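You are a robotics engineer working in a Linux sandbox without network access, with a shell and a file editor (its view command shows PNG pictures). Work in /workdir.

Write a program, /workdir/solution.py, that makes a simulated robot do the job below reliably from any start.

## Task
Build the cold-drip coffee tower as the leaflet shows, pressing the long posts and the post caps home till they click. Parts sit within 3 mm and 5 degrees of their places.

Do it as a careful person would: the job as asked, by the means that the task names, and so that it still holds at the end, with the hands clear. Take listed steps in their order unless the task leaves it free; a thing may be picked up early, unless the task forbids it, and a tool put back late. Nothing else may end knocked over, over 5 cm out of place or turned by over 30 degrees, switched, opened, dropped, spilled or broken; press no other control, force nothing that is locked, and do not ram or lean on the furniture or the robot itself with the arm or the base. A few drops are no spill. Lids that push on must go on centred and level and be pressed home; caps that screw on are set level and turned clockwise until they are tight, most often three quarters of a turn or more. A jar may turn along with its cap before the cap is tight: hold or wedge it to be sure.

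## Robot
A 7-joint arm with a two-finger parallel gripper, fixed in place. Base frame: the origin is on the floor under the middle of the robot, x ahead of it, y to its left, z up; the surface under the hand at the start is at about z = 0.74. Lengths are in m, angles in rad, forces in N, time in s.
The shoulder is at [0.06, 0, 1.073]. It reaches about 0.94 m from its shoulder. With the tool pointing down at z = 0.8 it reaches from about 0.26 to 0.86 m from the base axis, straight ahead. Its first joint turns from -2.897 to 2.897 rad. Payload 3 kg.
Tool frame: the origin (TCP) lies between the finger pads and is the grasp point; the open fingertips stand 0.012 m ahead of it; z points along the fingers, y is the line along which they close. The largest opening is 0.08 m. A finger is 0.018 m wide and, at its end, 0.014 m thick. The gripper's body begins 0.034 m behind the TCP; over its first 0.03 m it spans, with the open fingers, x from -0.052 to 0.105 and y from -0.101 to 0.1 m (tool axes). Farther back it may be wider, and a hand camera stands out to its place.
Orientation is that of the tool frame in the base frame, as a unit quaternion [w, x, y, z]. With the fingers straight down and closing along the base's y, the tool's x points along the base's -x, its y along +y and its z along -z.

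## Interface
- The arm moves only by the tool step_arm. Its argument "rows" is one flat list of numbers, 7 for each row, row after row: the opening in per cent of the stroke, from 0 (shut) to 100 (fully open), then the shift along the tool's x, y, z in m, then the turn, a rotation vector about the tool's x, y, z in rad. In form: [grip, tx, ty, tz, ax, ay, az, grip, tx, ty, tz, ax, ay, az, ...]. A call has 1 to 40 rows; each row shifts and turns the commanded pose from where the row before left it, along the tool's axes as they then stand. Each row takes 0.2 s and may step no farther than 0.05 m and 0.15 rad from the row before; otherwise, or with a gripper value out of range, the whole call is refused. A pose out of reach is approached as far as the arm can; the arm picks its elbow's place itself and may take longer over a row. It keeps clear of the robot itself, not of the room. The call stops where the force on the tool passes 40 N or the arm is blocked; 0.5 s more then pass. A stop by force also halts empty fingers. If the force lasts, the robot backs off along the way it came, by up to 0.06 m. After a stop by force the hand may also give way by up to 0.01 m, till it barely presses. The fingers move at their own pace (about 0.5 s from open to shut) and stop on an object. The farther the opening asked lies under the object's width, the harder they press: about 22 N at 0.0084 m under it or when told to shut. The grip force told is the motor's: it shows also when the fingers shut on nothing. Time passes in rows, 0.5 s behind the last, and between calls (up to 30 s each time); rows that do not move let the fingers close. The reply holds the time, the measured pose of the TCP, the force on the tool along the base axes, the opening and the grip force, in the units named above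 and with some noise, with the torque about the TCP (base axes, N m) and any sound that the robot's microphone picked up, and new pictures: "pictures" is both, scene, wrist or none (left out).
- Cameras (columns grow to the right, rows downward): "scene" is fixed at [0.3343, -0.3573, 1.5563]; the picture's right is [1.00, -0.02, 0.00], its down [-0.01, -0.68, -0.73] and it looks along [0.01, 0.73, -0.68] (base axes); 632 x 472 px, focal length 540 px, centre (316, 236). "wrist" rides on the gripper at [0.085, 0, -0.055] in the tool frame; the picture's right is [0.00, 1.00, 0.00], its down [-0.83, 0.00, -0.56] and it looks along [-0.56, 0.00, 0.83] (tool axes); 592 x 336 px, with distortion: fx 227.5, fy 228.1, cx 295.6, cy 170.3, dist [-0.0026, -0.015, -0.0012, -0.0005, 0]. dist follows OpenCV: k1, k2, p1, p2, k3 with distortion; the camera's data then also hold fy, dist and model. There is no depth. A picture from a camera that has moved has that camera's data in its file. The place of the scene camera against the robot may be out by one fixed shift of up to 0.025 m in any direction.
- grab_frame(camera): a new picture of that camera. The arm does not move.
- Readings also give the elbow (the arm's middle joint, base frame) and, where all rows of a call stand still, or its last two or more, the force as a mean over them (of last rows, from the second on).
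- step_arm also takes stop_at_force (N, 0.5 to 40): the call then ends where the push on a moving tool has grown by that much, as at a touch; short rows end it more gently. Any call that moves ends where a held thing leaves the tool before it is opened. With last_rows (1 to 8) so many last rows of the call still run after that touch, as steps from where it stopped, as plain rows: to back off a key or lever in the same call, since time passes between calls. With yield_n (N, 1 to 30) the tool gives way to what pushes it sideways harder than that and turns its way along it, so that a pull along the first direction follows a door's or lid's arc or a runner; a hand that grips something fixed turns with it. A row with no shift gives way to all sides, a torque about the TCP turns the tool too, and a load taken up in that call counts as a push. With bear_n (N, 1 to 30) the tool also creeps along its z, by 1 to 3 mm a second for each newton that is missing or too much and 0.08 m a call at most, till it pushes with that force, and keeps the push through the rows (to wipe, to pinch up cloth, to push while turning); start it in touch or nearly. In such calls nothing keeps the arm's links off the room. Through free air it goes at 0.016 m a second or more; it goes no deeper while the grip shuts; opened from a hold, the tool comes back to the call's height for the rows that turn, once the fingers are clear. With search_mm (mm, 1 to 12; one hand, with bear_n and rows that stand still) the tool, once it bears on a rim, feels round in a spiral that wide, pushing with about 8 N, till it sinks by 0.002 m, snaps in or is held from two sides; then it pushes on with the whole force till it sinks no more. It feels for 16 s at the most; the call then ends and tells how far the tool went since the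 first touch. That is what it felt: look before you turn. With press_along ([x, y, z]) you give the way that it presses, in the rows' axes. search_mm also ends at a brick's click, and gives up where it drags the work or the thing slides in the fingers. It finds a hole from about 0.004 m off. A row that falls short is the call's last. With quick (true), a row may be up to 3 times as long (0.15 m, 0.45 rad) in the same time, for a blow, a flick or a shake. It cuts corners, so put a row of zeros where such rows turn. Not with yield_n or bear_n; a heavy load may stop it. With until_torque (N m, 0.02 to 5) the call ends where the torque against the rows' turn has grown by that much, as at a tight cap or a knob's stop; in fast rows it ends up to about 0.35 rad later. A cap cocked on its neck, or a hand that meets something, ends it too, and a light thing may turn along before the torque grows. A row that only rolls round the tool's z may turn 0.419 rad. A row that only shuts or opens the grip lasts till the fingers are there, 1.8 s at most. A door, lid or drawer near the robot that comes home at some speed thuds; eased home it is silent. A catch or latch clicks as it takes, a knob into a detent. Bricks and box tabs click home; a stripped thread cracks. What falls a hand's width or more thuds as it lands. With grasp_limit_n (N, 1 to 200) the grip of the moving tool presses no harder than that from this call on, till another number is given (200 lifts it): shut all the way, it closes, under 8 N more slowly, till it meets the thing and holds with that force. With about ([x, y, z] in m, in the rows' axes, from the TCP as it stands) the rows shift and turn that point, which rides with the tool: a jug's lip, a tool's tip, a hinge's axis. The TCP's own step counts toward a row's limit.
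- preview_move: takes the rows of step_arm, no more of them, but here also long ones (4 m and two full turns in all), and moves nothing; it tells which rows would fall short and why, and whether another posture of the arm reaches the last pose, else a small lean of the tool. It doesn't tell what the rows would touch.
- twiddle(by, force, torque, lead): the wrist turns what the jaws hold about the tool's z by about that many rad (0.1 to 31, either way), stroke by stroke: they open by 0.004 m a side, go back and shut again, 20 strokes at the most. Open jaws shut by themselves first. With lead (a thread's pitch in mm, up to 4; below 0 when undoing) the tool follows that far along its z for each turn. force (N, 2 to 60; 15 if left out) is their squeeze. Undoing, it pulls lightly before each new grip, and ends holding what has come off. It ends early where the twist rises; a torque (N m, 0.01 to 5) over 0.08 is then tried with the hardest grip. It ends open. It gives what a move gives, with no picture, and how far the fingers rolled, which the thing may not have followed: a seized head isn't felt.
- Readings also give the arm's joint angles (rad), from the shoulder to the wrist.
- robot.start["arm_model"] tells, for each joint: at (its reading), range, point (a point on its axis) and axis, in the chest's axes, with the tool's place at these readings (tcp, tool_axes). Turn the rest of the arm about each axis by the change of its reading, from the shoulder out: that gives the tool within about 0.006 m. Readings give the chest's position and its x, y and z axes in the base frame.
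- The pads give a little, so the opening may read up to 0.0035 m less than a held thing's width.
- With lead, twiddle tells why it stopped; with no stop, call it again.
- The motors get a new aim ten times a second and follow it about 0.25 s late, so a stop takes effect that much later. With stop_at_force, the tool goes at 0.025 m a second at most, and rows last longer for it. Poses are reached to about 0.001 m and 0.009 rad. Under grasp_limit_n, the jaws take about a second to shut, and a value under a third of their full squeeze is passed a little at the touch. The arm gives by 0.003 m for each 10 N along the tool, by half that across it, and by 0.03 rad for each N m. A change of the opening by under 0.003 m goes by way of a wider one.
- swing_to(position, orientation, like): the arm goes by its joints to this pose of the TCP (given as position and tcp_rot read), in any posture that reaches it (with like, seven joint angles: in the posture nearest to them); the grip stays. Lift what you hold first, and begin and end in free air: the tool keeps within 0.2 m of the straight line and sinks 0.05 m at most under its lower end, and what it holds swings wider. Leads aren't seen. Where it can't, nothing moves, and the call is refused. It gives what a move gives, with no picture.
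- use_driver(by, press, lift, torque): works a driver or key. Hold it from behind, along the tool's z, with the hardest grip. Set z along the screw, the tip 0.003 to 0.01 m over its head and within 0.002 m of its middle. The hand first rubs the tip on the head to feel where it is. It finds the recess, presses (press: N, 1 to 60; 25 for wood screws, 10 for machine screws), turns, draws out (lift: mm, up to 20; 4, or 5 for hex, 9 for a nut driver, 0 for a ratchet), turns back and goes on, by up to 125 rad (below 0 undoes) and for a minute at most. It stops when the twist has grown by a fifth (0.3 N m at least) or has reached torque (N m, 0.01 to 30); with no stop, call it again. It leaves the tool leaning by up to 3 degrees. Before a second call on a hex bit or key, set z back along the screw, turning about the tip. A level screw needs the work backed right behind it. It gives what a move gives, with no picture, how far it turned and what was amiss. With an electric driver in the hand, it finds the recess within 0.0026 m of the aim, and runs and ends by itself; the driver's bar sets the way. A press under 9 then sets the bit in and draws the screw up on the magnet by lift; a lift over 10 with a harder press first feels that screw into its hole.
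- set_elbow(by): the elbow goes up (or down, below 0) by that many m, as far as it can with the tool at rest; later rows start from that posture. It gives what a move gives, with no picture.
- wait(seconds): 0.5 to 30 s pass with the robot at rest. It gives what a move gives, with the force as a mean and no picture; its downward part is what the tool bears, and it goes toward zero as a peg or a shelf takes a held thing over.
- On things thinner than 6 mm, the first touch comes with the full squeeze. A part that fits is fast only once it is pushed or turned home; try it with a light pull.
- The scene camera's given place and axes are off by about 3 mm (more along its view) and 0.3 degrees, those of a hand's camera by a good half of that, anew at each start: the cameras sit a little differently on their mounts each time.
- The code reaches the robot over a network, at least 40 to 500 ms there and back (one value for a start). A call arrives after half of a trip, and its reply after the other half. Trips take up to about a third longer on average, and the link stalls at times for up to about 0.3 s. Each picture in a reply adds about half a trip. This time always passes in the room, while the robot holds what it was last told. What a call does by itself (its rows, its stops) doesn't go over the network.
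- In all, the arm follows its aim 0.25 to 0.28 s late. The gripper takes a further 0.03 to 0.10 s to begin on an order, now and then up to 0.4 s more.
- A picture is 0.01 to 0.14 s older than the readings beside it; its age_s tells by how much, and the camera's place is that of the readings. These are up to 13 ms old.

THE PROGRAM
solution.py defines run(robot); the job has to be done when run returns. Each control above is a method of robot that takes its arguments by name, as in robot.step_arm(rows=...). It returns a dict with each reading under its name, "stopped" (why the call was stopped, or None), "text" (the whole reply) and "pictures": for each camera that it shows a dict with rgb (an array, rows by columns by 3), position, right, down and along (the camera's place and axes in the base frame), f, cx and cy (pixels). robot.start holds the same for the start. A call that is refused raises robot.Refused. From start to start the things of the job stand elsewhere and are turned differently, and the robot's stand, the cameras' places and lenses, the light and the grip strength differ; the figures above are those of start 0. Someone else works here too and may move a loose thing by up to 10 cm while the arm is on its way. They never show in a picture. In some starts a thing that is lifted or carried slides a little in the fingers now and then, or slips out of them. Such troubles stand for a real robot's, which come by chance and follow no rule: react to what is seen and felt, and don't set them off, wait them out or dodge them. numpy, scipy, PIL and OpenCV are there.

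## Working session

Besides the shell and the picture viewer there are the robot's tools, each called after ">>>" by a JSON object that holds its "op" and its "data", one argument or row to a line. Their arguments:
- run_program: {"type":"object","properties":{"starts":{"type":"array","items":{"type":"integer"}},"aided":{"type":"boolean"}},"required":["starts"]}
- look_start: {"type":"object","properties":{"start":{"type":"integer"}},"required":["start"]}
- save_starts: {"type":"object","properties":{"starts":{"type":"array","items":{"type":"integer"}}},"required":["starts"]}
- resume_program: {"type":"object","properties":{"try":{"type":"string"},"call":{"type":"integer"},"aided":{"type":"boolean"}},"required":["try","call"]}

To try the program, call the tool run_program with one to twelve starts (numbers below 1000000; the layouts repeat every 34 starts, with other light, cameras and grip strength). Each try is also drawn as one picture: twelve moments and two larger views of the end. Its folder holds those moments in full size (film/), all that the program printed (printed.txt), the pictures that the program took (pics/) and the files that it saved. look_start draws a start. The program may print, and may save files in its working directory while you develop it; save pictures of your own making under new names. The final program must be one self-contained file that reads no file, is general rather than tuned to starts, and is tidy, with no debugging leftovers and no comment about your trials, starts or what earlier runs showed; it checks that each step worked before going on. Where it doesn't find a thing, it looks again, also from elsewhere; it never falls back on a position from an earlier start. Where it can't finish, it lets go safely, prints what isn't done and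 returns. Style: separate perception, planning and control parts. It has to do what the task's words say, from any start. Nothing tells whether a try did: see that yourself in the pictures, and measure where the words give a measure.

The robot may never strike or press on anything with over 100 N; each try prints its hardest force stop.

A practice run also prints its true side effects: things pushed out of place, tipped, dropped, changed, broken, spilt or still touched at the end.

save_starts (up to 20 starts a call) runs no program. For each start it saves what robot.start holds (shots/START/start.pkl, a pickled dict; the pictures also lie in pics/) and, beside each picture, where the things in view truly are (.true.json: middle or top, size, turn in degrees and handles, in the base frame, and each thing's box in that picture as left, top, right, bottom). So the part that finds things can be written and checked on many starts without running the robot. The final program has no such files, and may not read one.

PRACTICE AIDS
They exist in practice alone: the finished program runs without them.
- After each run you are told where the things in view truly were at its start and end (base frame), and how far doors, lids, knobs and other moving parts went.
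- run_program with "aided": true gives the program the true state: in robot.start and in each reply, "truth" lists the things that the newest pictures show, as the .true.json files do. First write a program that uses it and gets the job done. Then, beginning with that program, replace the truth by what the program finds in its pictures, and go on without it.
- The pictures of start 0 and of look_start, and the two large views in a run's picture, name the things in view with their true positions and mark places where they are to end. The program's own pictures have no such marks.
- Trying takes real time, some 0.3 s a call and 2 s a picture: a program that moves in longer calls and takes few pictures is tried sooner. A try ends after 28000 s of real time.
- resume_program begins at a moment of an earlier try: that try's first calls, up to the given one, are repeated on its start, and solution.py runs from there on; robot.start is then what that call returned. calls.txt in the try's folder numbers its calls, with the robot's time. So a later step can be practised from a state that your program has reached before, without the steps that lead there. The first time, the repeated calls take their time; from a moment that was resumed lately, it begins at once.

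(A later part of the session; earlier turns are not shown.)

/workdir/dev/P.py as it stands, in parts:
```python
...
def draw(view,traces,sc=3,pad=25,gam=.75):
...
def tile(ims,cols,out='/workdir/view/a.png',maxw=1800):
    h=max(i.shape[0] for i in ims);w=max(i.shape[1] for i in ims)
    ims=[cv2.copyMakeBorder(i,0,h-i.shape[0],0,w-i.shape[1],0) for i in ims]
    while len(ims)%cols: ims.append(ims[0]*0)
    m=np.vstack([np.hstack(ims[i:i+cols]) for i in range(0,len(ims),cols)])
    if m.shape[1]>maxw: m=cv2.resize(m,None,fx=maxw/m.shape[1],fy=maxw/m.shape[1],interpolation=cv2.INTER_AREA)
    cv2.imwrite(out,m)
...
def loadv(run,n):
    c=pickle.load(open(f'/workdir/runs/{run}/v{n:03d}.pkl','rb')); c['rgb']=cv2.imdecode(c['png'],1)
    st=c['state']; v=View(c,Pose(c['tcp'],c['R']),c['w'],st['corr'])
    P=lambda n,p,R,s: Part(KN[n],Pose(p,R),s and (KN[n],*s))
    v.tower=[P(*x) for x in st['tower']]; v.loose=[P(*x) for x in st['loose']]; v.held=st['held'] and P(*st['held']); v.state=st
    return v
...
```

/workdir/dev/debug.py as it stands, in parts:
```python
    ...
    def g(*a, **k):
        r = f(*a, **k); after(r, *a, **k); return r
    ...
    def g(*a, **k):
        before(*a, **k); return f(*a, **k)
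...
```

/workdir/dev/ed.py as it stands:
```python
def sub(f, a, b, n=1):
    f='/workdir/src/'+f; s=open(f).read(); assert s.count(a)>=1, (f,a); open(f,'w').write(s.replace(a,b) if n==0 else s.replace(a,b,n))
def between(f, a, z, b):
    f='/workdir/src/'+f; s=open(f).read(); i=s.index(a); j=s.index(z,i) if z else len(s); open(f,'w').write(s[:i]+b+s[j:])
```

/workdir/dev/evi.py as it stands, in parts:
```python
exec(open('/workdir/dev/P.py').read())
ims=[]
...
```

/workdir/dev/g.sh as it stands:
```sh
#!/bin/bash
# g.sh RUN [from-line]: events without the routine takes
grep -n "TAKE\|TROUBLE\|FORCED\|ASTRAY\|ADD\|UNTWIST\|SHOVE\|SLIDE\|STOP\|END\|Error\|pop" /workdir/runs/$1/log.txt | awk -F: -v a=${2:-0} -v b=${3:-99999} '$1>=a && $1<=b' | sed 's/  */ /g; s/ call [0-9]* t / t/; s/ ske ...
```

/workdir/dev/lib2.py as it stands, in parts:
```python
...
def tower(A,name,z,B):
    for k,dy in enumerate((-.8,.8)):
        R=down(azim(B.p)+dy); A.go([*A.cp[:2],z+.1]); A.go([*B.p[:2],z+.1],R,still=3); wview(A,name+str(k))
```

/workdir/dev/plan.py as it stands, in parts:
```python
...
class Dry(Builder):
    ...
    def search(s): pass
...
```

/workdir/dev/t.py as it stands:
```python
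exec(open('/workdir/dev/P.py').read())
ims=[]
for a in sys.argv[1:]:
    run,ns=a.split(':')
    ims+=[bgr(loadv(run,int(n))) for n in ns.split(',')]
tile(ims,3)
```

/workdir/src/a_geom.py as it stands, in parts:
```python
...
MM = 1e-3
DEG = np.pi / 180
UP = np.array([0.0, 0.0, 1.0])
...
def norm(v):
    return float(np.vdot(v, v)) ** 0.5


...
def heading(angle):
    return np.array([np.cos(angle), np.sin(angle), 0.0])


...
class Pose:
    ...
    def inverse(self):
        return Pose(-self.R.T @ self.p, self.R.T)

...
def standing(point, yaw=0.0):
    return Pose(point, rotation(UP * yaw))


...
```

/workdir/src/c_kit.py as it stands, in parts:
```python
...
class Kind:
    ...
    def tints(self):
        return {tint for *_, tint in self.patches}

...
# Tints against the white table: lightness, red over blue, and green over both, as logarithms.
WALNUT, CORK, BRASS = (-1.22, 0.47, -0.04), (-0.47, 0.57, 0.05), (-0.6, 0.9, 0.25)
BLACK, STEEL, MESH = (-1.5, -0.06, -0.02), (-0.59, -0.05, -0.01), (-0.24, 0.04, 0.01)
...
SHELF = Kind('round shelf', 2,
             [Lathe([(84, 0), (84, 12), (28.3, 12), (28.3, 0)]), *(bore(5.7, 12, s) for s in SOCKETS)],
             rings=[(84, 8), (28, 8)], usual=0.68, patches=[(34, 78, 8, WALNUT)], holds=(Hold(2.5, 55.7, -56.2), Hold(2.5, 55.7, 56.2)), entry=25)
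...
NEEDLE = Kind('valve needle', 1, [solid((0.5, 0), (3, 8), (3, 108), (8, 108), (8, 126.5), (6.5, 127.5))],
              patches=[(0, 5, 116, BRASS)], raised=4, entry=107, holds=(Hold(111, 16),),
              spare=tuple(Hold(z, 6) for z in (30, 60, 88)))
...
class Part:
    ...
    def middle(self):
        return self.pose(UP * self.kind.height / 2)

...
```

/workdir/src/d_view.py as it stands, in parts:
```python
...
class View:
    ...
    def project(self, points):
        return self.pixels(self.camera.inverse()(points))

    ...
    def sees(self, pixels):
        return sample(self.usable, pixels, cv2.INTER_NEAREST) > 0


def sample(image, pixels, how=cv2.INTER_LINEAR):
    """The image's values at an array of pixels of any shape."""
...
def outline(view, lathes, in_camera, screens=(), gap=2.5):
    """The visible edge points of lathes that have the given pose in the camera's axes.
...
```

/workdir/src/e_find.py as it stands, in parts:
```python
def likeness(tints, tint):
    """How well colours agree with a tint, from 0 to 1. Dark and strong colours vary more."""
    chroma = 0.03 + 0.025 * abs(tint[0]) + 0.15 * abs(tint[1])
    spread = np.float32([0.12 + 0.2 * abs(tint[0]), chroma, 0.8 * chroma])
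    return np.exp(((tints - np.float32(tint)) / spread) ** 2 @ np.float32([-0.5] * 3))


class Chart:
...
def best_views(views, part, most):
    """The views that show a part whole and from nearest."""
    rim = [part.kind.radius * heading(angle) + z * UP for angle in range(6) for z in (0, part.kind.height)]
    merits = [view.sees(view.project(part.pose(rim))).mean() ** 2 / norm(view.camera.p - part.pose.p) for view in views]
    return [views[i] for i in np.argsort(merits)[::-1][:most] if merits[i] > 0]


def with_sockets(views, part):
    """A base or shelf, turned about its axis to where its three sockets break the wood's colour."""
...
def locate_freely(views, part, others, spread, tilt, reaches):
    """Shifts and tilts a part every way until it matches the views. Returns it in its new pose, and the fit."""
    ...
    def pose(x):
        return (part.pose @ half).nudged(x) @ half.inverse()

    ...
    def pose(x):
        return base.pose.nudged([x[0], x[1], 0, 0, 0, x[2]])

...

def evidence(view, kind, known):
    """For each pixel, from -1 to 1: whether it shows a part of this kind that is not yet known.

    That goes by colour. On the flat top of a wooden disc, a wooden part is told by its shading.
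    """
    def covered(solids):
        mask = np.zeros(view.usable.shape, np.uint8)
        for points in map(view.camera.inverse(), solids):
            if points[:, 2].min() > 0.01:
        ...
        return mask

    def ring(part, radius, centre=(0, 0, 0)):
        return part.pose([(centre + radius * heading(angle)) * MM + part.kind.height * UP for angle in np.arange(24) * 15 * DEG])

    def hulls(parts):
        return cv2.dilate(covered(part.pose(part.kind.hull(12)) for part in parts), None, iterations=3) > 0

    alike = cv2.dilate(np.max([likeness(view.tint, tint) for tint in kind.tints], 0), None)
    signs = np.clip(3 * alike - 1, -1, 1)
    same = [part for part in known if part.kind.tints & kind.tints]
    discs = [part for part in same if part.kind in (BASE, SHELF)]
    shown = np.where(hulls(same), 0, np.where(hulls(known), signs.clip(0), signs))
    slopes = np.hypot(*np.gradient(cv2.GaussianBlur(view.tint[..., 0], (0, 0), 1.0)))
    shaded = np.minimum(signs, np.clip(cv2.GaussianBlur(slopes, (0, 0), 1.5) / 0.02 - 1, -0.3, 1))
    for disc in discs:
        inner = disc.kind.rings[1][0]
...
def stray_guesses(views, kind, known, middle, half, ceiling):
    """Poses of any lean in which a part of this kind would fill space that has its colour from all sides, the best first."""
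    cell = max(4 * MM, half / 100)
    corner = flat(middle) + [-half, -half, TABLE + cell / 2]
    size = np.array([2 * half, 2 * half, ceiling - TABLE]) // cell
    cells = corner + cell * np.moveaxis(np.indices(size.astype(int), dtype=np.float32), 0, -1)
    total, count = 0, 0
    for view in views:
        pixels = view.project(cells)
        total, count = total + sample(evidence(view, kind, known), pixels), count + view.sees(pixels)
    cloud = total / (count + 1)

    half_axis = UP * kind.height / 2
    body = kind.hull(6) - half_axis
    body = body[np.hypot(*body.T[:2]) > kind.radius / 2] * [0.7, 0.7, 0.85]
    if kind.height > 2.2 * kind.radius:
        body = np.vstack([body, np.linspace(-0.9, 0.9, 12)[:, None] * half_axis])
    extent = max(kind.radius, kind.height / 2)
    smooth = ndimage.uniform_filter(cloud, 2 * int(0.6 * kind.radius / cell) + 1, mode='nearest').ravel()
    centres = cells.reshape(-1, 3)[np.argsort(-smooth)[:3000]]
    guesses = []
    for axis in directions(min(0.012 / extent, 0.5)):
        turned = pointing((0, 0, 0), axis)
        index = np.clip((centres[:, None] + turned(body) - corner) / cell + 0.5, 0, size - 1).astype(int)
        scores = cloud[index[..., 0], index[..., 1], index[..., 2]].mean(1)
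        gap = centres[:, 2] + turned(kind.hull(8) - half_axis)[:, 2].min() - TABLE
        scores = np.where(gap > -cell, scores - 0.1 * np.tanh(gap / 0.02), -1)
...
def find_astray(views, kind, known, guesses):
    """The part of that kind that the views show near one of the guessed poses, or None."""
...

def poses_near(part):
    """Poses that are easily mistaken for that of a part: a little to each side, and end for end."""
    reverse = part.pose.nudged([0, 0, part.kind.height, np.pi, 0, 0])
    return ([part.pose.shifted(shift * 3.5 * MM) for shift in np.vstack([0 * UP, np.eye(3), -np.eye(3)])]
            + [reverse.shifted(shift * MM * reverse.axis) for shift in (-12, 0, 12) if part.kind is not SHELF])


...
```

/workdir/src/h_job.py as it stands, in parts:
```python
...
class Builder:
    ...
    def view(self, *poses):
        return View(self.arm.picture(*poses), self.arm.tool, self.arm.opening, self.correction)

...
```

View /workdir/view/a.png

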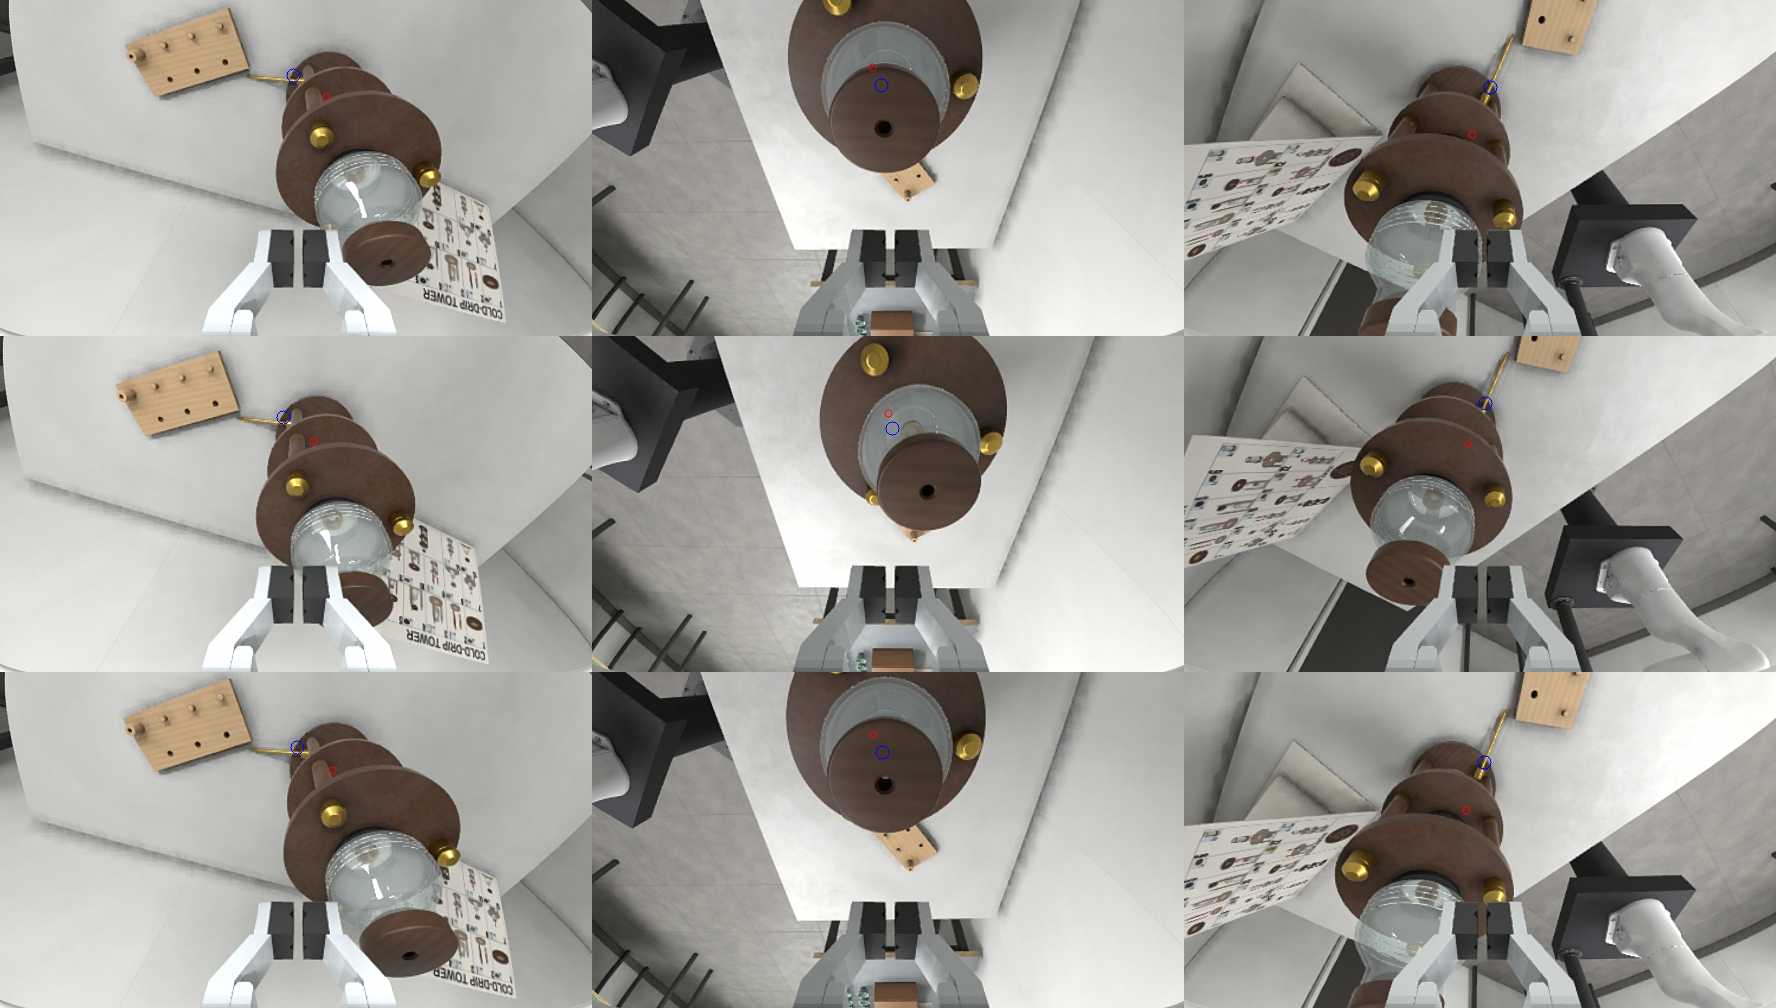

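```bash
cd /workdir; cat > /tmp/n4.py <<'E'
exec(open('/workdir/dev/P.py').read())
import time
src=open('/workdir/src/e_find.py').read()
def variant(subs):
    s=src[src.index('def evidence'):src.index('def poses_near')]
    for a,b in subs: assert a in s,a; s=s.replace(a,b)
    exec(s,globals())
cases=[('033_start83',range(138,141),.25,(.508,.268,.746)),('033_start83',range(141,165),.7,(.508,.268,.746)),('033_start83',range(165,189),.7,(.508,.268,.746)),('033_start88',range(142,145),.25,(.564,.465,.758)),('033_start88',range(148,151),.25,(.564,.465,.758)),('033_start88',range(160,163),.25,(.564,.465,.758))]
D=lambda n:("for tint in kind.tints], 0), None)","for tint in kind.tints], 0), None, iterations=%d)"%n)
CL=("ndimage.uniform_filter(cloud,","ndimage.uniform_filter(cloud.clip(0),")
W=("total, count = total + sample(evidence(view, kind, known), pixels), count + view.sees(pixels)","w=(0.4/np.linalg.norm(cells-np.float32(view.camera.p),axis=-1).clip(.3))**3; total, count = total + w*sample(evidence(view, kind, known), pixels), count + w*view.sees(pixels)")
TH=("likeness(view.tint, tint) for tint in kind.tints]","likeness(view.tint, tint) for tint in [*kind.tints,(-.5,.6,.18)]]")
for name,subs in (('d3',[D(3)]),('d2 clip thin',[D(2),CL,TH]),('d3 clip thin',[D(3),CL,TH]),('d3 clip thin w',[D(3),CL,TH,W])):
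  variant(subs); print(name)
  for run,ns,half,true in cases:
    V=[loadv(run,n) for n in ns]; v=V[-1]; known=v.tower; t=time.time()
    mid=np.mean([x.tool.p for x in V],0) if half<.5 else v.tower[0].pose.p
    G=stray_guesses(V,NEEDLE,known,mid,half,max(p.middle[2] for p in v.tower)+.12)
    d=[norm(g(UP*.0637)-true)*1e3 for g in G]; p=find_astray(V,NEEDLE,known,G)
    print('  ',run,ns,len(G),'near',int(np.sum(np.array(d)<15)),'first',next((i for i,x in enumerate(d) if x<15),None),'->',p and ((p.middle-true)*1e3,round(p.pose.lean/DEG)),'%.0fs'%(time.time()-t),flush=True)
E
OMP_NUM_THREADS=1 python /tmp/n4.py
```

```text
d3
   033_start83 range(138, 141) 90 near 7 first 0 -> (array([-4.39,  2.68,  1.22]), 94) 9s
   033_start83 range(141, 165) 3 near 0 first None -> (array([-99.32, 533.65, 129.1 ]), 66) 25s
   033_start83 range(165, 189) 37 near 0 first None -> (array([-90.26, 521.9 , 135.58]), 72) 25s
   033_start88 range(142, 145) 90 near 0 first None -> (array([-19.86,   7.91,  -2.62]), 103) 12s
   033_start88 range(148, 151) 90 near 0 first None -> (array([-22.24,   9.61,   0.33]), 110) 10s
   033_start88 range(160, 163) 90 near 7 first 19 -> (array([ 2.07, -1.52,  0.69]), 74) 10s
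d2 clip thin
   033_start83 range(138, 141) 90 near 12 first 0 -> (array([-4.44,  2.71,  1.18]), 94) 8s
   033_start83 range(141, 165) 90 near 7 first 0 -> (array([-4.2 ,  2.88,  0.95]), 96) 19s
   033_start83 range(165, 189) 90 near 6 first 0 -> (array([1.41, 0.  , 1.78]), 86) 22s
   033_start88 range(142, 145) 90 near 14 first 1 -> (array([-4.92,  2.14,  0.18]), 107) 10s
   033_start88 range(148, 151) 90 near 13 first 0 -> (array([ 1.93, -1.01, -0.19]), 76) 9s
   033_start88 range(160, 163) 90 near 7 first 2 -> (array([ 2.07, -1.54,  0.55]), 74) 10s
d3 clip thin
   033_start83 range(138, 141) 90 near 14 first 0 -> (array([-4.44,  2.71,  1.18]), 94) 11s
   033_start83 range(141, 165) 90 near 8 first 0 -> (array([-0.41,  1.44,  1.05]), 86) 26s
   033_start83 range(165, 189) 90 near 7 first 0 -> (array([1.41, 0.  , 1.78]), 86) 30s
   033_start88 range(142, 145) 90 near 16 first 1 -> (array([-4.87,  2.13,  0.17]), 107) 16s
   033_start88 range(148, 151) 90 near 16 first 1 -> (array([ 1.75, -0.92, -0.19]), 76) 15s
   033_start88 range(160, 163) 90 near 10 first 1 -> (array([ 2.07, -1.54,  0.55]), 74) 12s
d3 clip thin w
   033_start83 range(138, 141) 90 near 13 first 0 -> (array([-4.44,  2.71,  1.18]), 94) 12s
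   033_start83 range(141, 165) 90 near 14 first 0 -> (array([-4.26,  2.92,  0.86]), 96) 33s
   033_start83 range(165, 189) 90 near 11 first 0 -> (array([1.41, 0.  , 1.78]), 86) 31s
   033_start88 range(142, 145) 90 near 17 first 1 -> (array([-4.87,  2.13,  0.17]), 107) 15s
   033_start88 range(148, 151) 90 near 16 first 1 -> (array([ 1.75, -0.92, -0.19]), 76) 20s
   033_start88 range(160, 163) 90 near 10 first 1 -> (array([ 2.07, -1.54,  0.55]), 74) 19s
```

```bash
cd /workdir/dev; python - <<'E'
from ed import *
sub('c_kit.py',"""WALNUT, CORK, BRASS = (-1.22, 0.47, -0.04), (-0.47, 0.57, 0.05), (-0.6, 0.9, 0.25)""","""WALNUT, CORK, BRASS, THIN_BRASS = (-1.22, 0.47, -0.04), (-0.47, 0.57, 0.05), (-0.6, 0.9, 0.25), (-0.5, 0.6, 0.18)""")
sub('c_kit.py',"""        return {tint for *_, tint in self.patches}""","""        return {tint for *_, tint in self.patches} | ({THIN_BRASS} if self is NEEDLE else set())""")
sub('e_find.py',"for tint in kind.tints], 0), None)","for tint in kind.tints], 0), None, iterations=1 + (kind is NEEDLE))")
sub('e_find.py',"ndimage.uniform_filter(cloud,","ndimage.uniform_filter(cloud.clip(0),")
E
cd ..; cat > /tmp/n5.py <<'E'
exec(open('/workdir/dev/P.py').read())
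ims=[]
for run,ns,true in [('033_start83',range(138,141),(.508,.268,.746)),('033_start88',range(142,145),(.564,.465,.758)),('033_start88',range(160,163),(.564,.465,.758))]:
    V=[loadv(run,n) for n in ns]; v=V[-1]; known=v.tower
    G=stray_guesses(V,NEEDLE,known,np.mean([x.tool.p for x in V],0),.25,max(p.middle[2] for p in v.tower)+.12)
    R=[]
    for g in G:
        p,f=locate_freely(V,Part(NEEDLE,g),known,8*MM,.15,(10,6,3,2)); R.append((f.support*f.count/(f.count+8),f.count,p))
    R.sort(key=lambda r:-r[0])
    for s,n,p in R[:8]:
        p,f=locate_freely(V,p,known,3*MM,.06,(5,3,2,1.5,1.5)); print(run,'%.2f %d -> %.2f %d'%(s,n,f.support,f.count),(p.middle-true)*1e3,round(p.pose.lean/DEG),'wit %.2f'%np.mean(np.exp(-f.miss**2)*np.clip((f.strength-.02)/.1,0,1)))
    p=find_astray(V,NEEDLE,known,G); q=find_astray(V,NEEDLE,known,poses_near(p)); print('  again',(q.middle-true)*1e3,round(q.pose.lean/DEG))
    q,f=locate_freely(V,q,known,1e-5,1e-5,(1.5,)); ims+=[cv2.resize(im,None,fx=400/max(im.shape),fy=400/max(im.shape)) for im in [draw(x,[tr],5,8) for x,tr in zip(V,f.traces) if len(tr.pixels)>3]][:2]
tile(ims,6)
E
OMP_NUM_THREADS=1 python /tmp/n5.py
```

```text
033_start83 0.86 235 -> 0.85 235 [-1.26  1.24  1.66] 86 wit 0.76
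033_start83 0.86 236 -> 0.87 241 [-4.44  2.71  1.2 ] 94 wit 0.76
033_start83 0.85 236 -> 0.87 241 [-4.44  2.71  1.18] 94 wit 0.75
033_start83 0.84 236 -> 0.87 238 [-4.43  2.71  1.23] 94 wit 0.76
033_start83 0.83 238 -> 0.87 239 [-4.29  2.62  1.22] 95 wit 0.76
033_start83 0.83 241 -> 0.87 241 [-4.4   2.67  1.22] 94 wit 0.75
033_start83 0.83 234 -> 0.86 238 [-4.49  2.73  1.24] 94 wit 0.76
033_start83 0.83 236 -> 0.86 236 [-0.89  1.06  1.7 ] 86 wit 0.77
  again [-4.39  2.68  1.2 ] 94
033_start88 0.89 109 -> 0.97 109 [-4.92  2.14  0.18] 107 wit 0.80
033_start88 0.87 111 -> 0.93 111 [-4.79  2.08  0.18] 107 wit 0.77
033_start88 0.85 109 -> 0.95 109 [-5.55  2.38  0.5 ] 106 wit 0.79
033_start88 0.85 115 -> 0.90 115 [ 2.23 -1.15 -0.47] 75 wit 0.80
033_start88 0.84 113 -> 0.88 115 [ 2.22 -1.13 -0.16] 75 wit 0.80
033_start88 0.84 113 -> 0.89 115 [ 2.29 -1.15 -0.52] 76 wit 0.80
033_start88 0.84 113 -> 0.90 115 [ 2.29 -1.17 -0.48] 76 wit 0.81
033_start88 0.84 113 -> 0.90 115 [ 2.31 -1.19 -0.1 ] 75 wit 0.81
  again [-4.19  1.79  0.59] 109
033_start88 0.83 198 -> 0.89 195 [ 2.07 -1.54  0.55] 74 wit 0.76
033_start88 0.82 199 -> 0.88 196 [ 2.02 -1.5   0.59] 74 wit 0.76
033_start88 0.80 198 -> 0.76 195 [-8.56  1.64  4.94] 107 wit 0.66
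033_start88 0.78 195 -> 0.84 198 [ 1.94 -1.36  1.16] 73 wit 0.74
033_start88 0.78 136 -> 0.76 135 [-9.91  2.9   0.06] 86 wit 0.66
033_start88 0.76 190 -> 0.84 189 [-8.65  1.22  1.95] 104 wit 0.67
033_start88 0.76 189 -> 0.82 188 [-8.9   1.51  4.95] 106 wit 0.68
033_start88 0.76 188 -> 0.82 189 [-8.7   1.42  4.44] 106 wit 0.68
  again [ 2.03 -1.53  0.56] 74
```

View /workdir/view/a.png

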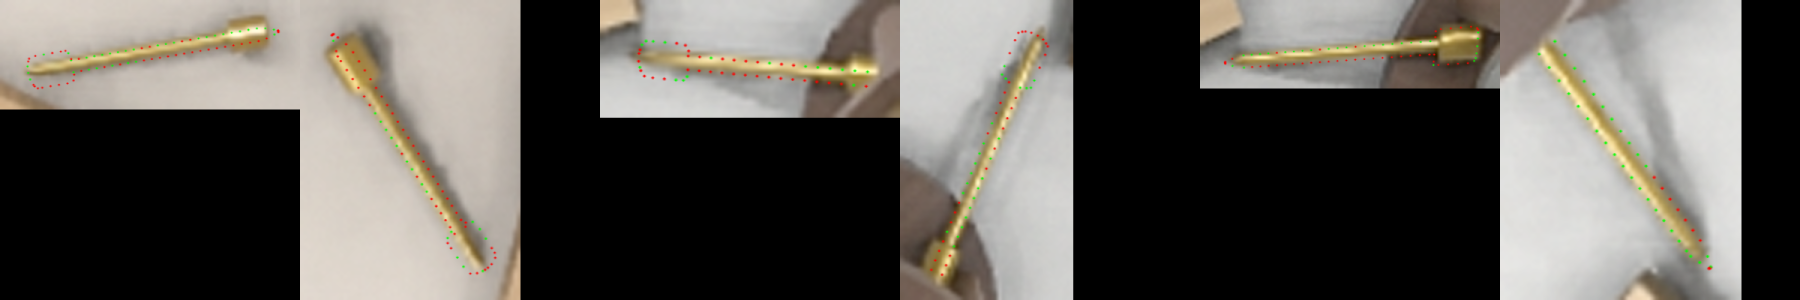

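```bash
cd /workdir/dev; python - <<'E'
from ed import *
between('e_find.py','def find_astray','def poses_near','''def coloured_share(views, part):
    """How much of a part's outline has the part's colour just inside it."""
    traces = [outline(view, part.kind.lathes, view.camera.inverse() @ part.pose) for view in views]
    tints = np.vstack([np.zeros((1, 3)), *(sample(view.tint, t.pixels - t.normals) for view, t in zip(views, traces))])
    return np.max([likeness(tints, tint) for tint in part.kind.tints], 0).mean()


def find_astray(views, kind, known, guesses):
    """The part of that kind that the views show near one of the guessed poses, or None."""
    def refined(part, most, *limits):
        seen = best_views(views, part, most)
        part, fit = locate_freely(seen, with_sockets(seen, part) if kind is SHELF else part, known, *limits)
        twin = any(other.kind is kind and norm(other.middle - part.middle) < 0.01 for other in known)
        support = fit.support * fit.count / (fit.count + 8) * (not twin)
        return support + (kind is NEEDLE) * coloured_share(seen, part), support, part

    rough = sorted((refined(Part(kind, pose), 3, 8 * MM, 0.15, (10, 6, 3, 2)) for pose in guesses), key=lambda fit: -fit[0])
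    fine = [refined(part, 6, 3 * MM, 0.06, (5, 3, 2, 1.5, 1.5)) for _, _, part in rough[:6]]
    _, support, part = max(fine, key=lambda fit: fit[0], default=(0, 0, None))
    if support < 0.55:
        return None
    return Part(kind, standing(part.pose.p, part.pose.yaw)) if part.pose.lean < 2 * DEG else part


''')
E
cd ..; cat > /tmp/n5.py <<'E'
exec(open('/workdir/dev/P.py').read())
for run,ns,true in [('033_start83',range(138,141),(.508,.268,.746)),('033_start88',range(142,145),(.564,.465,.758)),('033_start88',range(148,151),(.564,.465,.758)),('033_start88',range(160,163),(.564,.465,.758))]:
    V=[loadv(run,n) for n in ns]; v=V[-1]; known=v.tower
    G=stray_guesses(V,NEEDLE,known,np.mean([x.tool.p for x in V],0),.25,max(p.middle[2] for p in v.tower)+.12)
    p=find_astray(V,NEEDLE,known,G); print(run,(p.middle-true)*1e3,round(p.pose.lean/DEG))
    for g in poses_near(p)[::9]+poses_near(p)[7:9]:
        q,f=locate_freely(V,Part(NEEDLE,g),known,8*MM,.15,(10,6,3,2));q,f=locate_freely(V,q,known,3*MM,.06,(5,3,2,1.5,1.5)); print('    %.2f %.2f'%(f.support,coloured_share(V,q)),round(q.pose.lean/DEG))
E
OMP_NUM_THREADS=1 python /tmp/n5.py
```

```text
033_start83 [ 1.38 -0.14  0.99] 87
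    0.87 0.37 87
    0.80 0.35 93
    0.87 0.30 94
    0.88 0.30 94
033_start88 [-4.92  2.14  0.18] 107
    0.95 0.27 109
    0.93 0.31 75
    0.89 0.28 75
    0.90 0.28 75
033_start88 [-5.62  2.38 -0.16] 82
    0.91 0.27 77
    0.83 0.27 104
    0.80 0.27 115
    0.67 0.24 92
033_start88 [ 2.07 -1.54  0.55] 74
    0.89 0.34 74
    0.77 0.35 106
    0.80 0.26 105
    0.80 0.27 111
```

```bash
cd /workdir/dev; python - <<'E'
from ed import *
between('e_find.py','def coloured_share','def find_astray','''def head_shows(views, needle):
    """How well the views show brass all over the needle's head, which its edges alone hardly tell from its tip."""
    head = needle.pose([(5 * heading(angle) + z * UP) * MM for angle in range(6) for z in (112, 117, 122)])
    tints = np.vstack([np.zeros((1, 3)), *(sample(view.tint, view.project(head)) for view in views)])
    return np.clip(tints[:, 2] / BRASS[2], 0, 1).mean()


''')
sub('e_find.py',"support + (kind is NEEDLE) * coloured_share(seen, part), support, part","support + (head_shows(seen, part) if kind is NEEDLE else 0), support, part")
E
cd ..; sed -i 's/coloured_share/head_shows/' /tmp/n5.py; OMP_NUM_THREADS=1 python /tmp/n5.py
```

```text
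033_start83 [ 1.38 -0.14  0.99] 87
    0.87 0.78 87
    0.80 0.01 93
    0.87 0.32 94
    0.88 0.32 94
033_start88 [ 2.31 -1.19 -0.1 ] 75
    0.90 0.44 75
    0.82 0.17 110
    0.90 0.22 111
    0.94 0.22 109
033_start88 [ 1.93 -1.01 -0.19] 76
    0.92 0.49 76
    0.74 0.09 103
    0.79 0.23 115
    0.84 0.19 105
033_start88 [ 2.07 -1.54  0.55] 74
    0.89 0.61 74
    0.77 0.01 106
    0.80 0.37 105
    0.80 0.35 111
```

```bash
cd /workdir; dev/g.sh 033_start84 | tail -42; echo; dev/g.sh 033_start86 200 | head -60
```

```text
71:TAKE long post t614 at [343.1 278.5 10.6] lean 90 pitch -26->64 turn -8->45 hold 165 cost 19.0 goal [644.1 506.5 12.5]
98:TAKE long post t724 at [646.9 215.5 5. ] turn -1->2 hold 165 cost 1.2 goal [540.1 453.8 12.5]
116:TAKE glass carafe t770 at [467.4 152.8 0. ] turn 9->192 hold 91 cost 21.7 goal [578.3 510.6 18.7]
130:TAKE funnel lid t825 at [246. 332.1 0. ] turn -1->-49 hold 9 cost 18.1 goal [579.2 510.2 115.7]
144:TAKE round shelf t875 at [298.4 592.1 0. ] turn 1->-25 hold -56 cost 0.4 goal [578.4 511.4 174. ]
159:TAKE grounds cylinder t922 at [643.3 9.7 0. ] turn 39->-20 hold 58 cost 0.4 goal [577.6 510.5 168. ]
161: !! grounds cylinder is not where it was @ 312
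165:TAKE grounds cylinder t957 at [571.3 53.2 0. ] turn -76->-20 hold 58 cost 0.6 goal [577.6 510.5 168. ]
179:TAKE filter disc t1011 at [253.6 439.2 0. ] turn 4->0 hold 51 cost 3.1 goal [576.3 510.7 192. ]
193:TAKE shower lid t1060 at [140.9 525.8 0. ] turn 9->-10 hold 8 cost 2.2 goal [576.3 510.3 236. ]
195: !! shower lid is not where it was @ 361
199:TAKE shower lid t1102 at [142.5 527. 0. ] turn -51->-10 hold 8 cost 2.3 goal [576.3 510.3 236. ]
213:TAKE short post t1154 at [505.4 262.6 18. ] turn -51->-4 hold 108 cost 1.1 goal [548.3 569.5 185.7]
224: HEARD pop net 2 call 400 F [ 0.4 -0.8 -0.1] z 303.8
228:TAKE short post t1195 at [548. 226.4 18. ] lean 0 pitch 10->10 turn -55->-25 hold 108 cost 1.6 goal [642.9 506.9 185.7]
243:TAKE short post t1237 at [590.6 189.9 18. ] turn -50->2 hold 108 cost 1.0 goal [541.1 454.9 185.7]
250: FORCED DROP ('short post', 3, 0.3) [570. 300.8 208. ]
251: !! part slipped out of the fingers @ 430
255: ASTRAY short post v125 [588.3 206.8 16.9] lean 0 to 0
256: ASTRAY short post v128 [588.2 206.9 17.5] lean 0 to 0
257: ADD short post [588.2 206.9 17.5] lean 0 to 0
258:TAKE short post t1323 at [588.2 206.9 17.5] turn -41->2 hold 108 cost 0.9 goal [541.1 454.9 185.7]
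273:TAKE round shelf t1367 at [ -3.1 647.3 0. ] turn 20->-24 hold -56 cost 0.3 goal [577.4 510. 291.3]
287:TAKE post cap t1422 at [386.3 443.1 0. ] lean 0 pitch 10->10 turn -54->-15 hold 3 cost 7.6 goal [643. 506. 301.5]
302:TAKE post cap t1476 at [333.8 364.3 0. ] turn -3->6 hold 3 cost 6.4 goal [548. 569.2 301.5]
305: STOP call 508 ['position: [0.3334, 0.3645, 0.7837]', 'contact_force: [0.1, -0.1, -0.2]', 'mean force: [-0.2, 0.2, 0.17]', 'grip_width: 0.0', 'gripper_force: 23.0', '
306: !! part slipped out of the fingers @ 508
310:TAKE post cap t1528 at [319.9 377.3 0. ] turn 5->6 hold 3 cost 6.4 goal [548. 569.2 301.5]
316: v149 SLIDE [ 0.1 0. 14.4]
326: !! post cap does not sit right @ 534
331: ASTRAY post cap views [151, 152] -> None
335: ASTRAY post cap v153 [629.3 655.2 9.3] lean 88 to 89
336: ASTRAY post cap v174 [630.1 655.6 9.8] lean 89 to 90
337: ADD post cap [630.1 655.6 9.8] lean 89 to 90
338: SHOVE post cap [630.1 655.6 9.8] lean 89 to 90
339:TAKE post cap t1748 at [329.8 212. 0. ] turn 2->-44 hold 3 cost 6.5 goal [548.4 569.3 301.5]
354: SHOVE post cap [630.1 655.6 9.8] lean 89 to 90
355: !! hand cannot get at the post cap @ 609
360: SHOVE post cap [628.1 656.5 9.8] lean 89 to 90
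361: SHOVE post cap [628.1 656.5 9.8] lean 89 to 90
362: !! hand cannot get at the post cap @ 613
364:END cpu 207 s, t 1852, calls 615, tower 16, clicks 5

202: ASTRAY short post v70 [555.4 214. 10.5] lean 91 to -138
203: ASTRAY short post v94 [464.6 133.5 9.2] lean 90 to 41
204: ADD short post [464.6 133.5 9.2] lean 90 to 41
205: SHOVE short post [464.6 133.5 9.2] lean 90 to 41
210: UNTWIST [ 0.3 -0.3 0. 1.9 0. 1.5 0. ]
214: SHOVE short post [468.2 135.4 9.2] lean 90 to 41
220: SHOVE short post [471.2 138.2 9.2] lean 90 to 41
226: UNTWIST [ 0.4 -0.3 0. 1.9 0. 1.5 0. ]
230: SHOVE short post [474.9 141.5 9.2] lean 90 to 41
233: STOP call 411 ['position: [0.4621, 0.1369, 0.7553]', 'contact_force: [-1.0, -1.0, 2.1]', 'grip_width: 0.0002', 'gripper_force: 0.2', 'joint angles: [0.141, 0.463, 0.
234: !! arm was stopped (stopped in row 7: the force on the tool passed its limit at 40 N (the readings are from after the stop); the commanded pose is now the measured o
235: HEARD pop net 2 call 412 F [ 0.6 0.2 -0.1] z 111.6
239: !! tower is nowhere to be seen @ 425
243: !! tower is nowhere to be seen @ 438
247: !! tower is nowhere to be seen @ 451
253: ASTRAY short post v124 [655.9 57.5 8.6] lean 45 to 93
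254: ASTRAY short post views [130, 131, 132, 129, 125] -> None
257: ASTRAY short post views [133, 134, 135, 136, 137, 138, 139, 140, 141, 142, 143, 144, 145, 146, 147, 148, 149, 150, 151, 152, 153, 154, 155, 156] -> None
258: SHOVE short post [475.6 142.4 9.2] lean 90 to 41
262: UNTWIST [ 0.3 -0.3 0. 1.9 0. 1.5 0. ]
267: ASTRAY short post views [157, 158, 159, 160, 161, 162] -> None
270: ASTRAY short post v163 [715. 533.1 247.2] lean 110 to 13
271: ASTRAY short post views [187, 188, 189, 186, 184] -> None
272: SHOVE short post [479. 145.6 9.2] lean 90 to 41
278: ASTRAY short post v190 [377.4 66.3 14.1] lean 85 to 94
279: ASTRAY short post v193 [368.6 59.5 10.7] lean 90 to 97
280: ADD short post [368.6 59.5 10.7] lean 90 to 97
282:TAKE short post t1933 at [483.6 149. 9.2] lean 90 pitch -42->48 turn 17->-43 hold 108 cost 19.1 goal [377. 439. 0.]
289: v198 SLIDE [ 2.1 -0. 1.9]
294: ADD short post [378.2 437.7 0. ] lean 0 to 0
296: UNTWIST [ 0.9 -0.3 0. 1.9 0. 1.5 -0. ]
299:TAKE short post t2023 at [368.6 59.5 10.7] lean 90 pitch 10->10 turn -97->44 hold 4 cost 18.7 goal [457. 423.5 10. ] lean 90
310: ADD short post [457. 423.5 10. ] lean 90 to -90
312: UNTWIST [ 0.8 -0.3 0. 1.9 0. 1.5 -0. ]
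316:TAKE short post t2110 at [456.6 422.8 10. ] lean 90 pitch 26->-64 turn 53->-22 hold 108 cost 20.3 goal [457. 359. 0.]
323: v210 SLIDE [-2.9 0. 1.4]
328: ADD short post [456.2 359.5 0. ] lean 0 to 0
331: ASTRAY short post v211 [476.1 366.8 105.8] lean 180 to 7
332: ASTRAY short post v214 [476. 366.9 0.2] lean 0 to 0
333: ADD short post [476. 366.9 0.2] lean 0 to 0
334:TAKE short post t2200 at [476. 366.9 0.2] turn -21->-23 hold 108 cost 0.9 goal [631.6 57.1 185.7]
348:TAKE short post t2241 at [377.1 437. 0. ] turn -2->2 hold 108 cost 0.8 goal [518.4 73.2 185.7]
363:TAKE round shelf t2285 at [457.4 579.4 0. ] turn 9->-23 hold -56 cost 0.4 goal [579.4 96.9 291.3]
377:TAKE post cap t2333 at [339.7 169.8 0. ] turn 9->-3 hold 3 cost 6.3 goal [633.4 57.4 301.5]
392:TAKE post cap t2383 at [375.3 307.8 0. ] turn -4->-17 hold 3 cost 6.4 goal [519.5 72. 301.5]
407:TAKE post cap t2429 at [ 458.5 -361.1 0. ] turn -18->-35 hold 3 cost 7.4 goal [588.5 162.4 301.5]
422:TAKE water flask t2478 at [ 564.5 -408.8 0. ] turn -1->1 hold 90 cost 0.2 goal [580.9 97.2 287.2]
438:TAKE flask lid t2524 at [634.6 557.3 0. ] lean 0 pitch 10->10 turn -4->2 hold 9 cost 3.1 goal [579.3 97.1 383.8]
445: FORCED DROP ('flask lid', 1, 0.6) [592.2 238.8 396. ]
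446: !! part slipped out of the fingers @ 863
452:TAKE flask lid t2582 at [601.1 308.9 0. ] turn 0->2 hold 9 cost 2.4 goal [578.9 97. 383.8]
466:TAKE valve needle t2631 at [ 589. -247.4 4. ] turn 5->2 hold 111 cost 4.3 goal [579.1 97. 296.5]
481:END cpu 407 s, t 2690, calls 908, tower 20, clicks 6
```

```bash
cd /workdir; sed -n 302,332p runs/033_start84/log.txt | cut -c1-200; sed -n 203,240p runs/033_start86/log.txt | cut -c1-220
```

```text
TAKE post cap call 500 t 1476 at [333.8 364.3   0. ] lean 0 pitch 0->0 turn -3->6 hold 3 skew 0 cost 6.4 goal [548.  569.2 301.5] lean 0
    v143 locate post cap [-0.2  0.3 -0. ] sup 0.98 n 57
    settle 0.1/5
      STOP call 508 ['position: [0.3334, 0.3645, 0.7837]', 'contact_force: [0.1, -0.1, -0.2]', 'mean force: [-0.2, 0.2, 0.17]', 'grip_width: 0.0', 'gripper_force: 23.0', 'joint angles: [0.805, 0.361, 
  TROUBLE ('the part slipped out of the fingers',) call 508
    feel 0 mm 12.0 N free F [-0.2  0.2  0.2] w 0.0 tip [333.3 364.5  31.7]
  CHECK views [144, 145, 146] at [333.4 364.5  43.7] missing ['post cap']
  take_in 3 views; missing []
TAKE post cap call 514 t 1528 at [319.9 377.3   0. ] lean 0 pitch 0->0 turn 5->6 hold 3 skew 0 cost 6.4 goal [548.  569.2 301.5] lean 0
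    v147 locate post cap [-1.8 -0.8 -0. ] sup 0.60 n 57
    settle 0.4/6 0.2/4
    v148 inhand firm [-1.5  0.8 -0.  -0.   0.1  0. ] foot [0.1 1.7 0. ] sup 0.38 n 56 w 21.6
    v148 inhand loose [ 2.7 -2.5 -0.2 -1.5  1.2 -0. ] foot [ 0.8 -3.5  0.2] sup 0.51 n 53 w 21.6
    feel 0 mm 8.0 N free F [-0.1 -0.5 -0.4] w 21.6 foot [321.1 373.9  29.9]
    v149 SLIDE [ 0.1  0.  14.4]
    v149 inhand firm [-0.5  0.4  0.   0.2  0.2 -0. ] foot [-0.1  0.6 -0. ] sup 0.36 n 58 w 21.6
    v149 inhand loose [-0.4  0.4  5.8  0.5  5.1 -0. ] foot [-0.1  0.7 -5.8] sup 0.27 n 59 w 21.6
    v149 locate tower15 [-0.1 -0.  -1.8] sup 0.95 n 464
    feel -9 mm 3.5 N free F [ 0.7 -0.5 -0.2] w 21.6 foot [548.  568.6 315.1]
    settle 0.9/2 0.3/2
      HEARD  snap net 4 call 531 F [ 0.8 -1.7  1.5] z 326.5
    feel -29 mm 3.5 N touch F [ 0.8 -1.7  1.5] w 21.6 foot [548.9 569.5 297.2]
      HEARD  thud net 4 call 532 F [-0.1  0.   0.3] z 326.5
    v150 locate post cap [ 0.2  0.3 -0. ] sup 0.42 n 31
  TROUBLE ('the post cap does not sit right',) call 534
    feel 0 mm 12.0 N free F [ 0.1 -0.1  0. ] w 27.5 tip [546.  571.8 366.8]
  follow_tower True [577.5 509.2   0. ]
  CHECK views [151, 152] at [546.  571.9 378.8] missing ['post cap']
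  take_in 2 views; missing ['post cap']
  ASTRAY post cap views [151, 152] -> None
    elbow low 27 [ 0.7 -0.9 -0.5  2.8 -0.5  1.  -2.8]
  ASTRAY short post views [94, 95, 96, 86, 80] -> short post [464.6 133.5   9.2] lean 90 to 41
  ADD short post [464.6 133.5   9.2] lean 90 to 41
  SHOVE short post [464.6 133.5   9.2] lean 90 to 41
    preview True
    elbow low 42 [-0.4 -0.7  0.8  2.6  0.2  1.   1. ]
    settle 0.7/5
    preview True
    UNTWIST [ 0.3 -0.3  0.   1.9  0.   1.5  0. ]
  follow_tower True [580.3  96.6   0. ]
  CHECK views [97, 98, 99] at [527.2 188.6   9. ] missing []
  take_in 3 views; missing []
  SHOVE short post [468.2 135.4   9.2] lean 90 to 41
    preview True
    settle 0.7/7
  follow_tower True [580.5  96.7   0. ]
  CHECK views [100, 101, 102] at [530.9 190.6   9. ] missing []
  take_in 3 views; missing []
  SHOVE short post [471.2 138.2   9.2] lean 90 to 41
    preview True
    elbow low 47 [-0.5 -0.8  0.8  2.6  0.2  1.   1. ]
    settle 0.4/5
    elbow low 12 [ 2.4  0.3 -2.1  2.3  0.3  1.  -0.6]
    preview True
    UNTWIST [ 0.4 -0.3  0.   1.9  0.   1.5  0. ]
  follow_tower True [580.3  96.7   0. ]
  CHECK views [103, 104, 105] at [533.8 193.4   9. ] missing []
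  take_in 3 views; missing []
  SHOVE short post [474.9 141.5   9.2] lean 90 to 41
    preview True
    settle 0.7/2
      STOP call 411 ['position: [0.4621, 0.1369, 0.7553]', 'contact_force: [-1.0, -1.0, 2.1]', 'grip_width: 0.0002', 'gripper_force: 0.2', 'joint angles: [0.141, 0.463, 0.298, 2.449, -1.4, 0.752, -0.386]', "joints allow 
  TROUBLE ('the arm was stopped (stopped in row 7: the force on the tool passed its limit at 40 N (the readings are from after the stop); the commanded pose is now the measured one)',) call 411
      HEARD  pop net 2 call 412 F [ 0.6  0.2 -0.1] z 111.6
    feel 96 mm 12.0 N free F [ 0.6  0.2 -0.1] w 0.2 tip [466.8 129.4 101.8]
  follow_tower False [580.3  96.7   0. ]
  follow_tower False [580.3  96.7   0. ]
  TROUBLE ('the tower is nowhere to be seen',) call 425
    feel 0 mm 12.0 N free F [-0.2  0.1  0.1] w 4.1 tip [607.2  79.3 388.5]
```

```bash
cd /workdir; OMP_NUM_THREADS=1 python dev/t.py 033_start84:146,147,148,149,150,151
```

```text
(no output)
```

View /workdir/view/a.png

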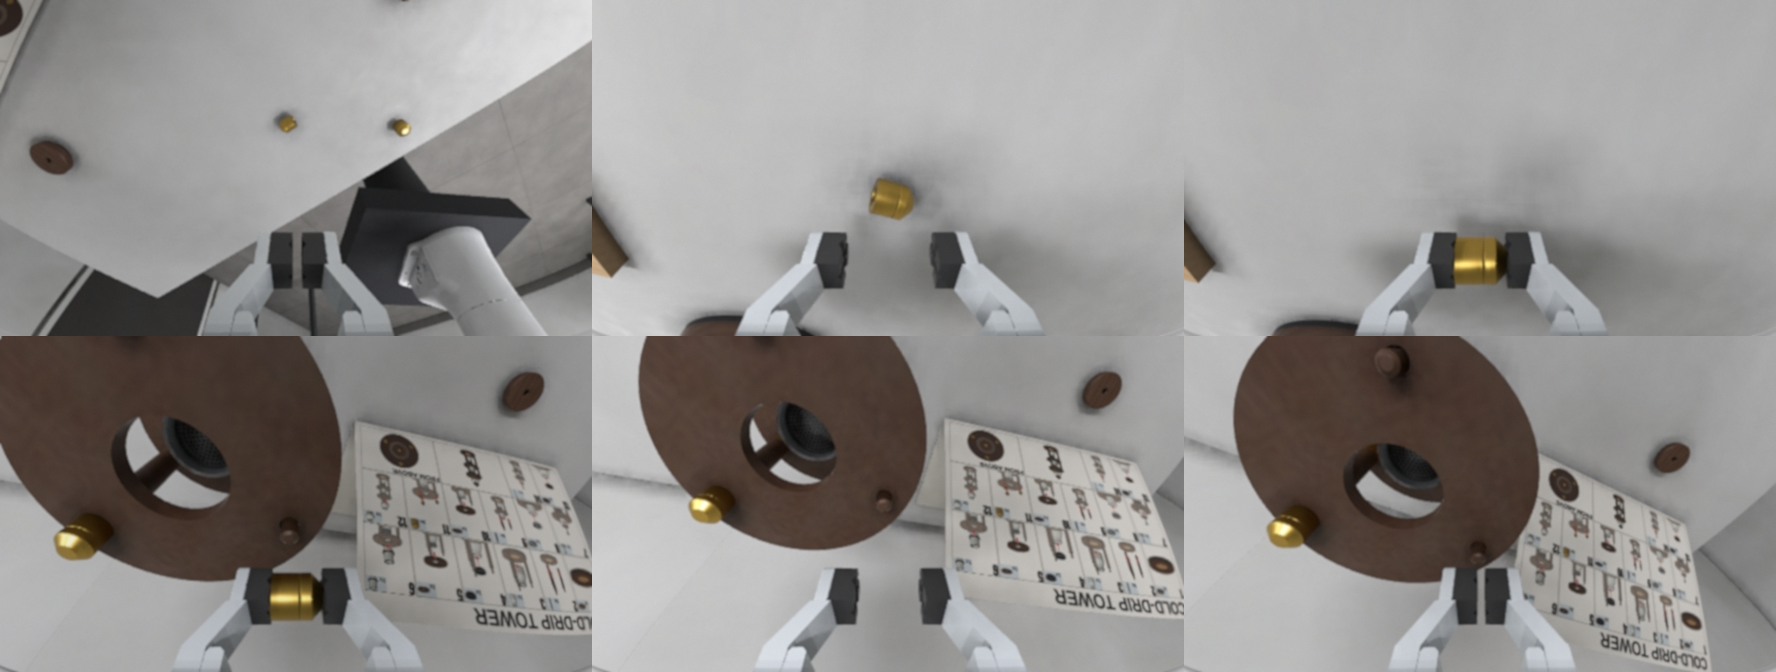

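```bash
cd /workdir; OMP_NUM_THREADS=1 python dev/t.py 033_start86:95,98,104,106,107,108; cat > /tmp/st2.py <<'E'
import glob,re,collections,numpy as np
A=collections.defaultdict(list);H=collections.defaultdict(list)
for f in sorted(glob.glob('runs/03[23]*/log.txt')):
    L=open(f).read().splitlines()
    for i,l in enumerate(L):
        if l.startswith('TAKE'):
            k=re.match(r'TAKE (.*?) call',l).group(1)+(' lying' if 'lean 0 pitch' not in l else ''); first=True
        m=re.search(r'v\d+ locate (.*?) \[.*sup ([\d.]+) n (\d+)',l)
        if m and first and 'tower' not in m.group(1): A[k].append(float(m.group(2))); first=False
        if 'inhand loose' in l: H[k].append(max(float(re.search(r'sup ([\d.]+)',x).group(1)) for x in L[i-1:i+1]))
for k in sorted(A): print(k,len(A[k]),'look',sorted(A[k])[:6],'med',np.median(A[k]),'| hand',sorted(H[k])[:6],np.median(H[k]))
E
python /tmp/st2.py
```

```text
Traceback (most recent call last):
  File "/tmp/st2.py", line 9, in <module>
    if m and first and 'tower' not in m.group(1): A[k].append(float(m.group(2))); first=False
             ^^^^^
NameError: name 'first' is not defined. Did you mean: 'list'?
```

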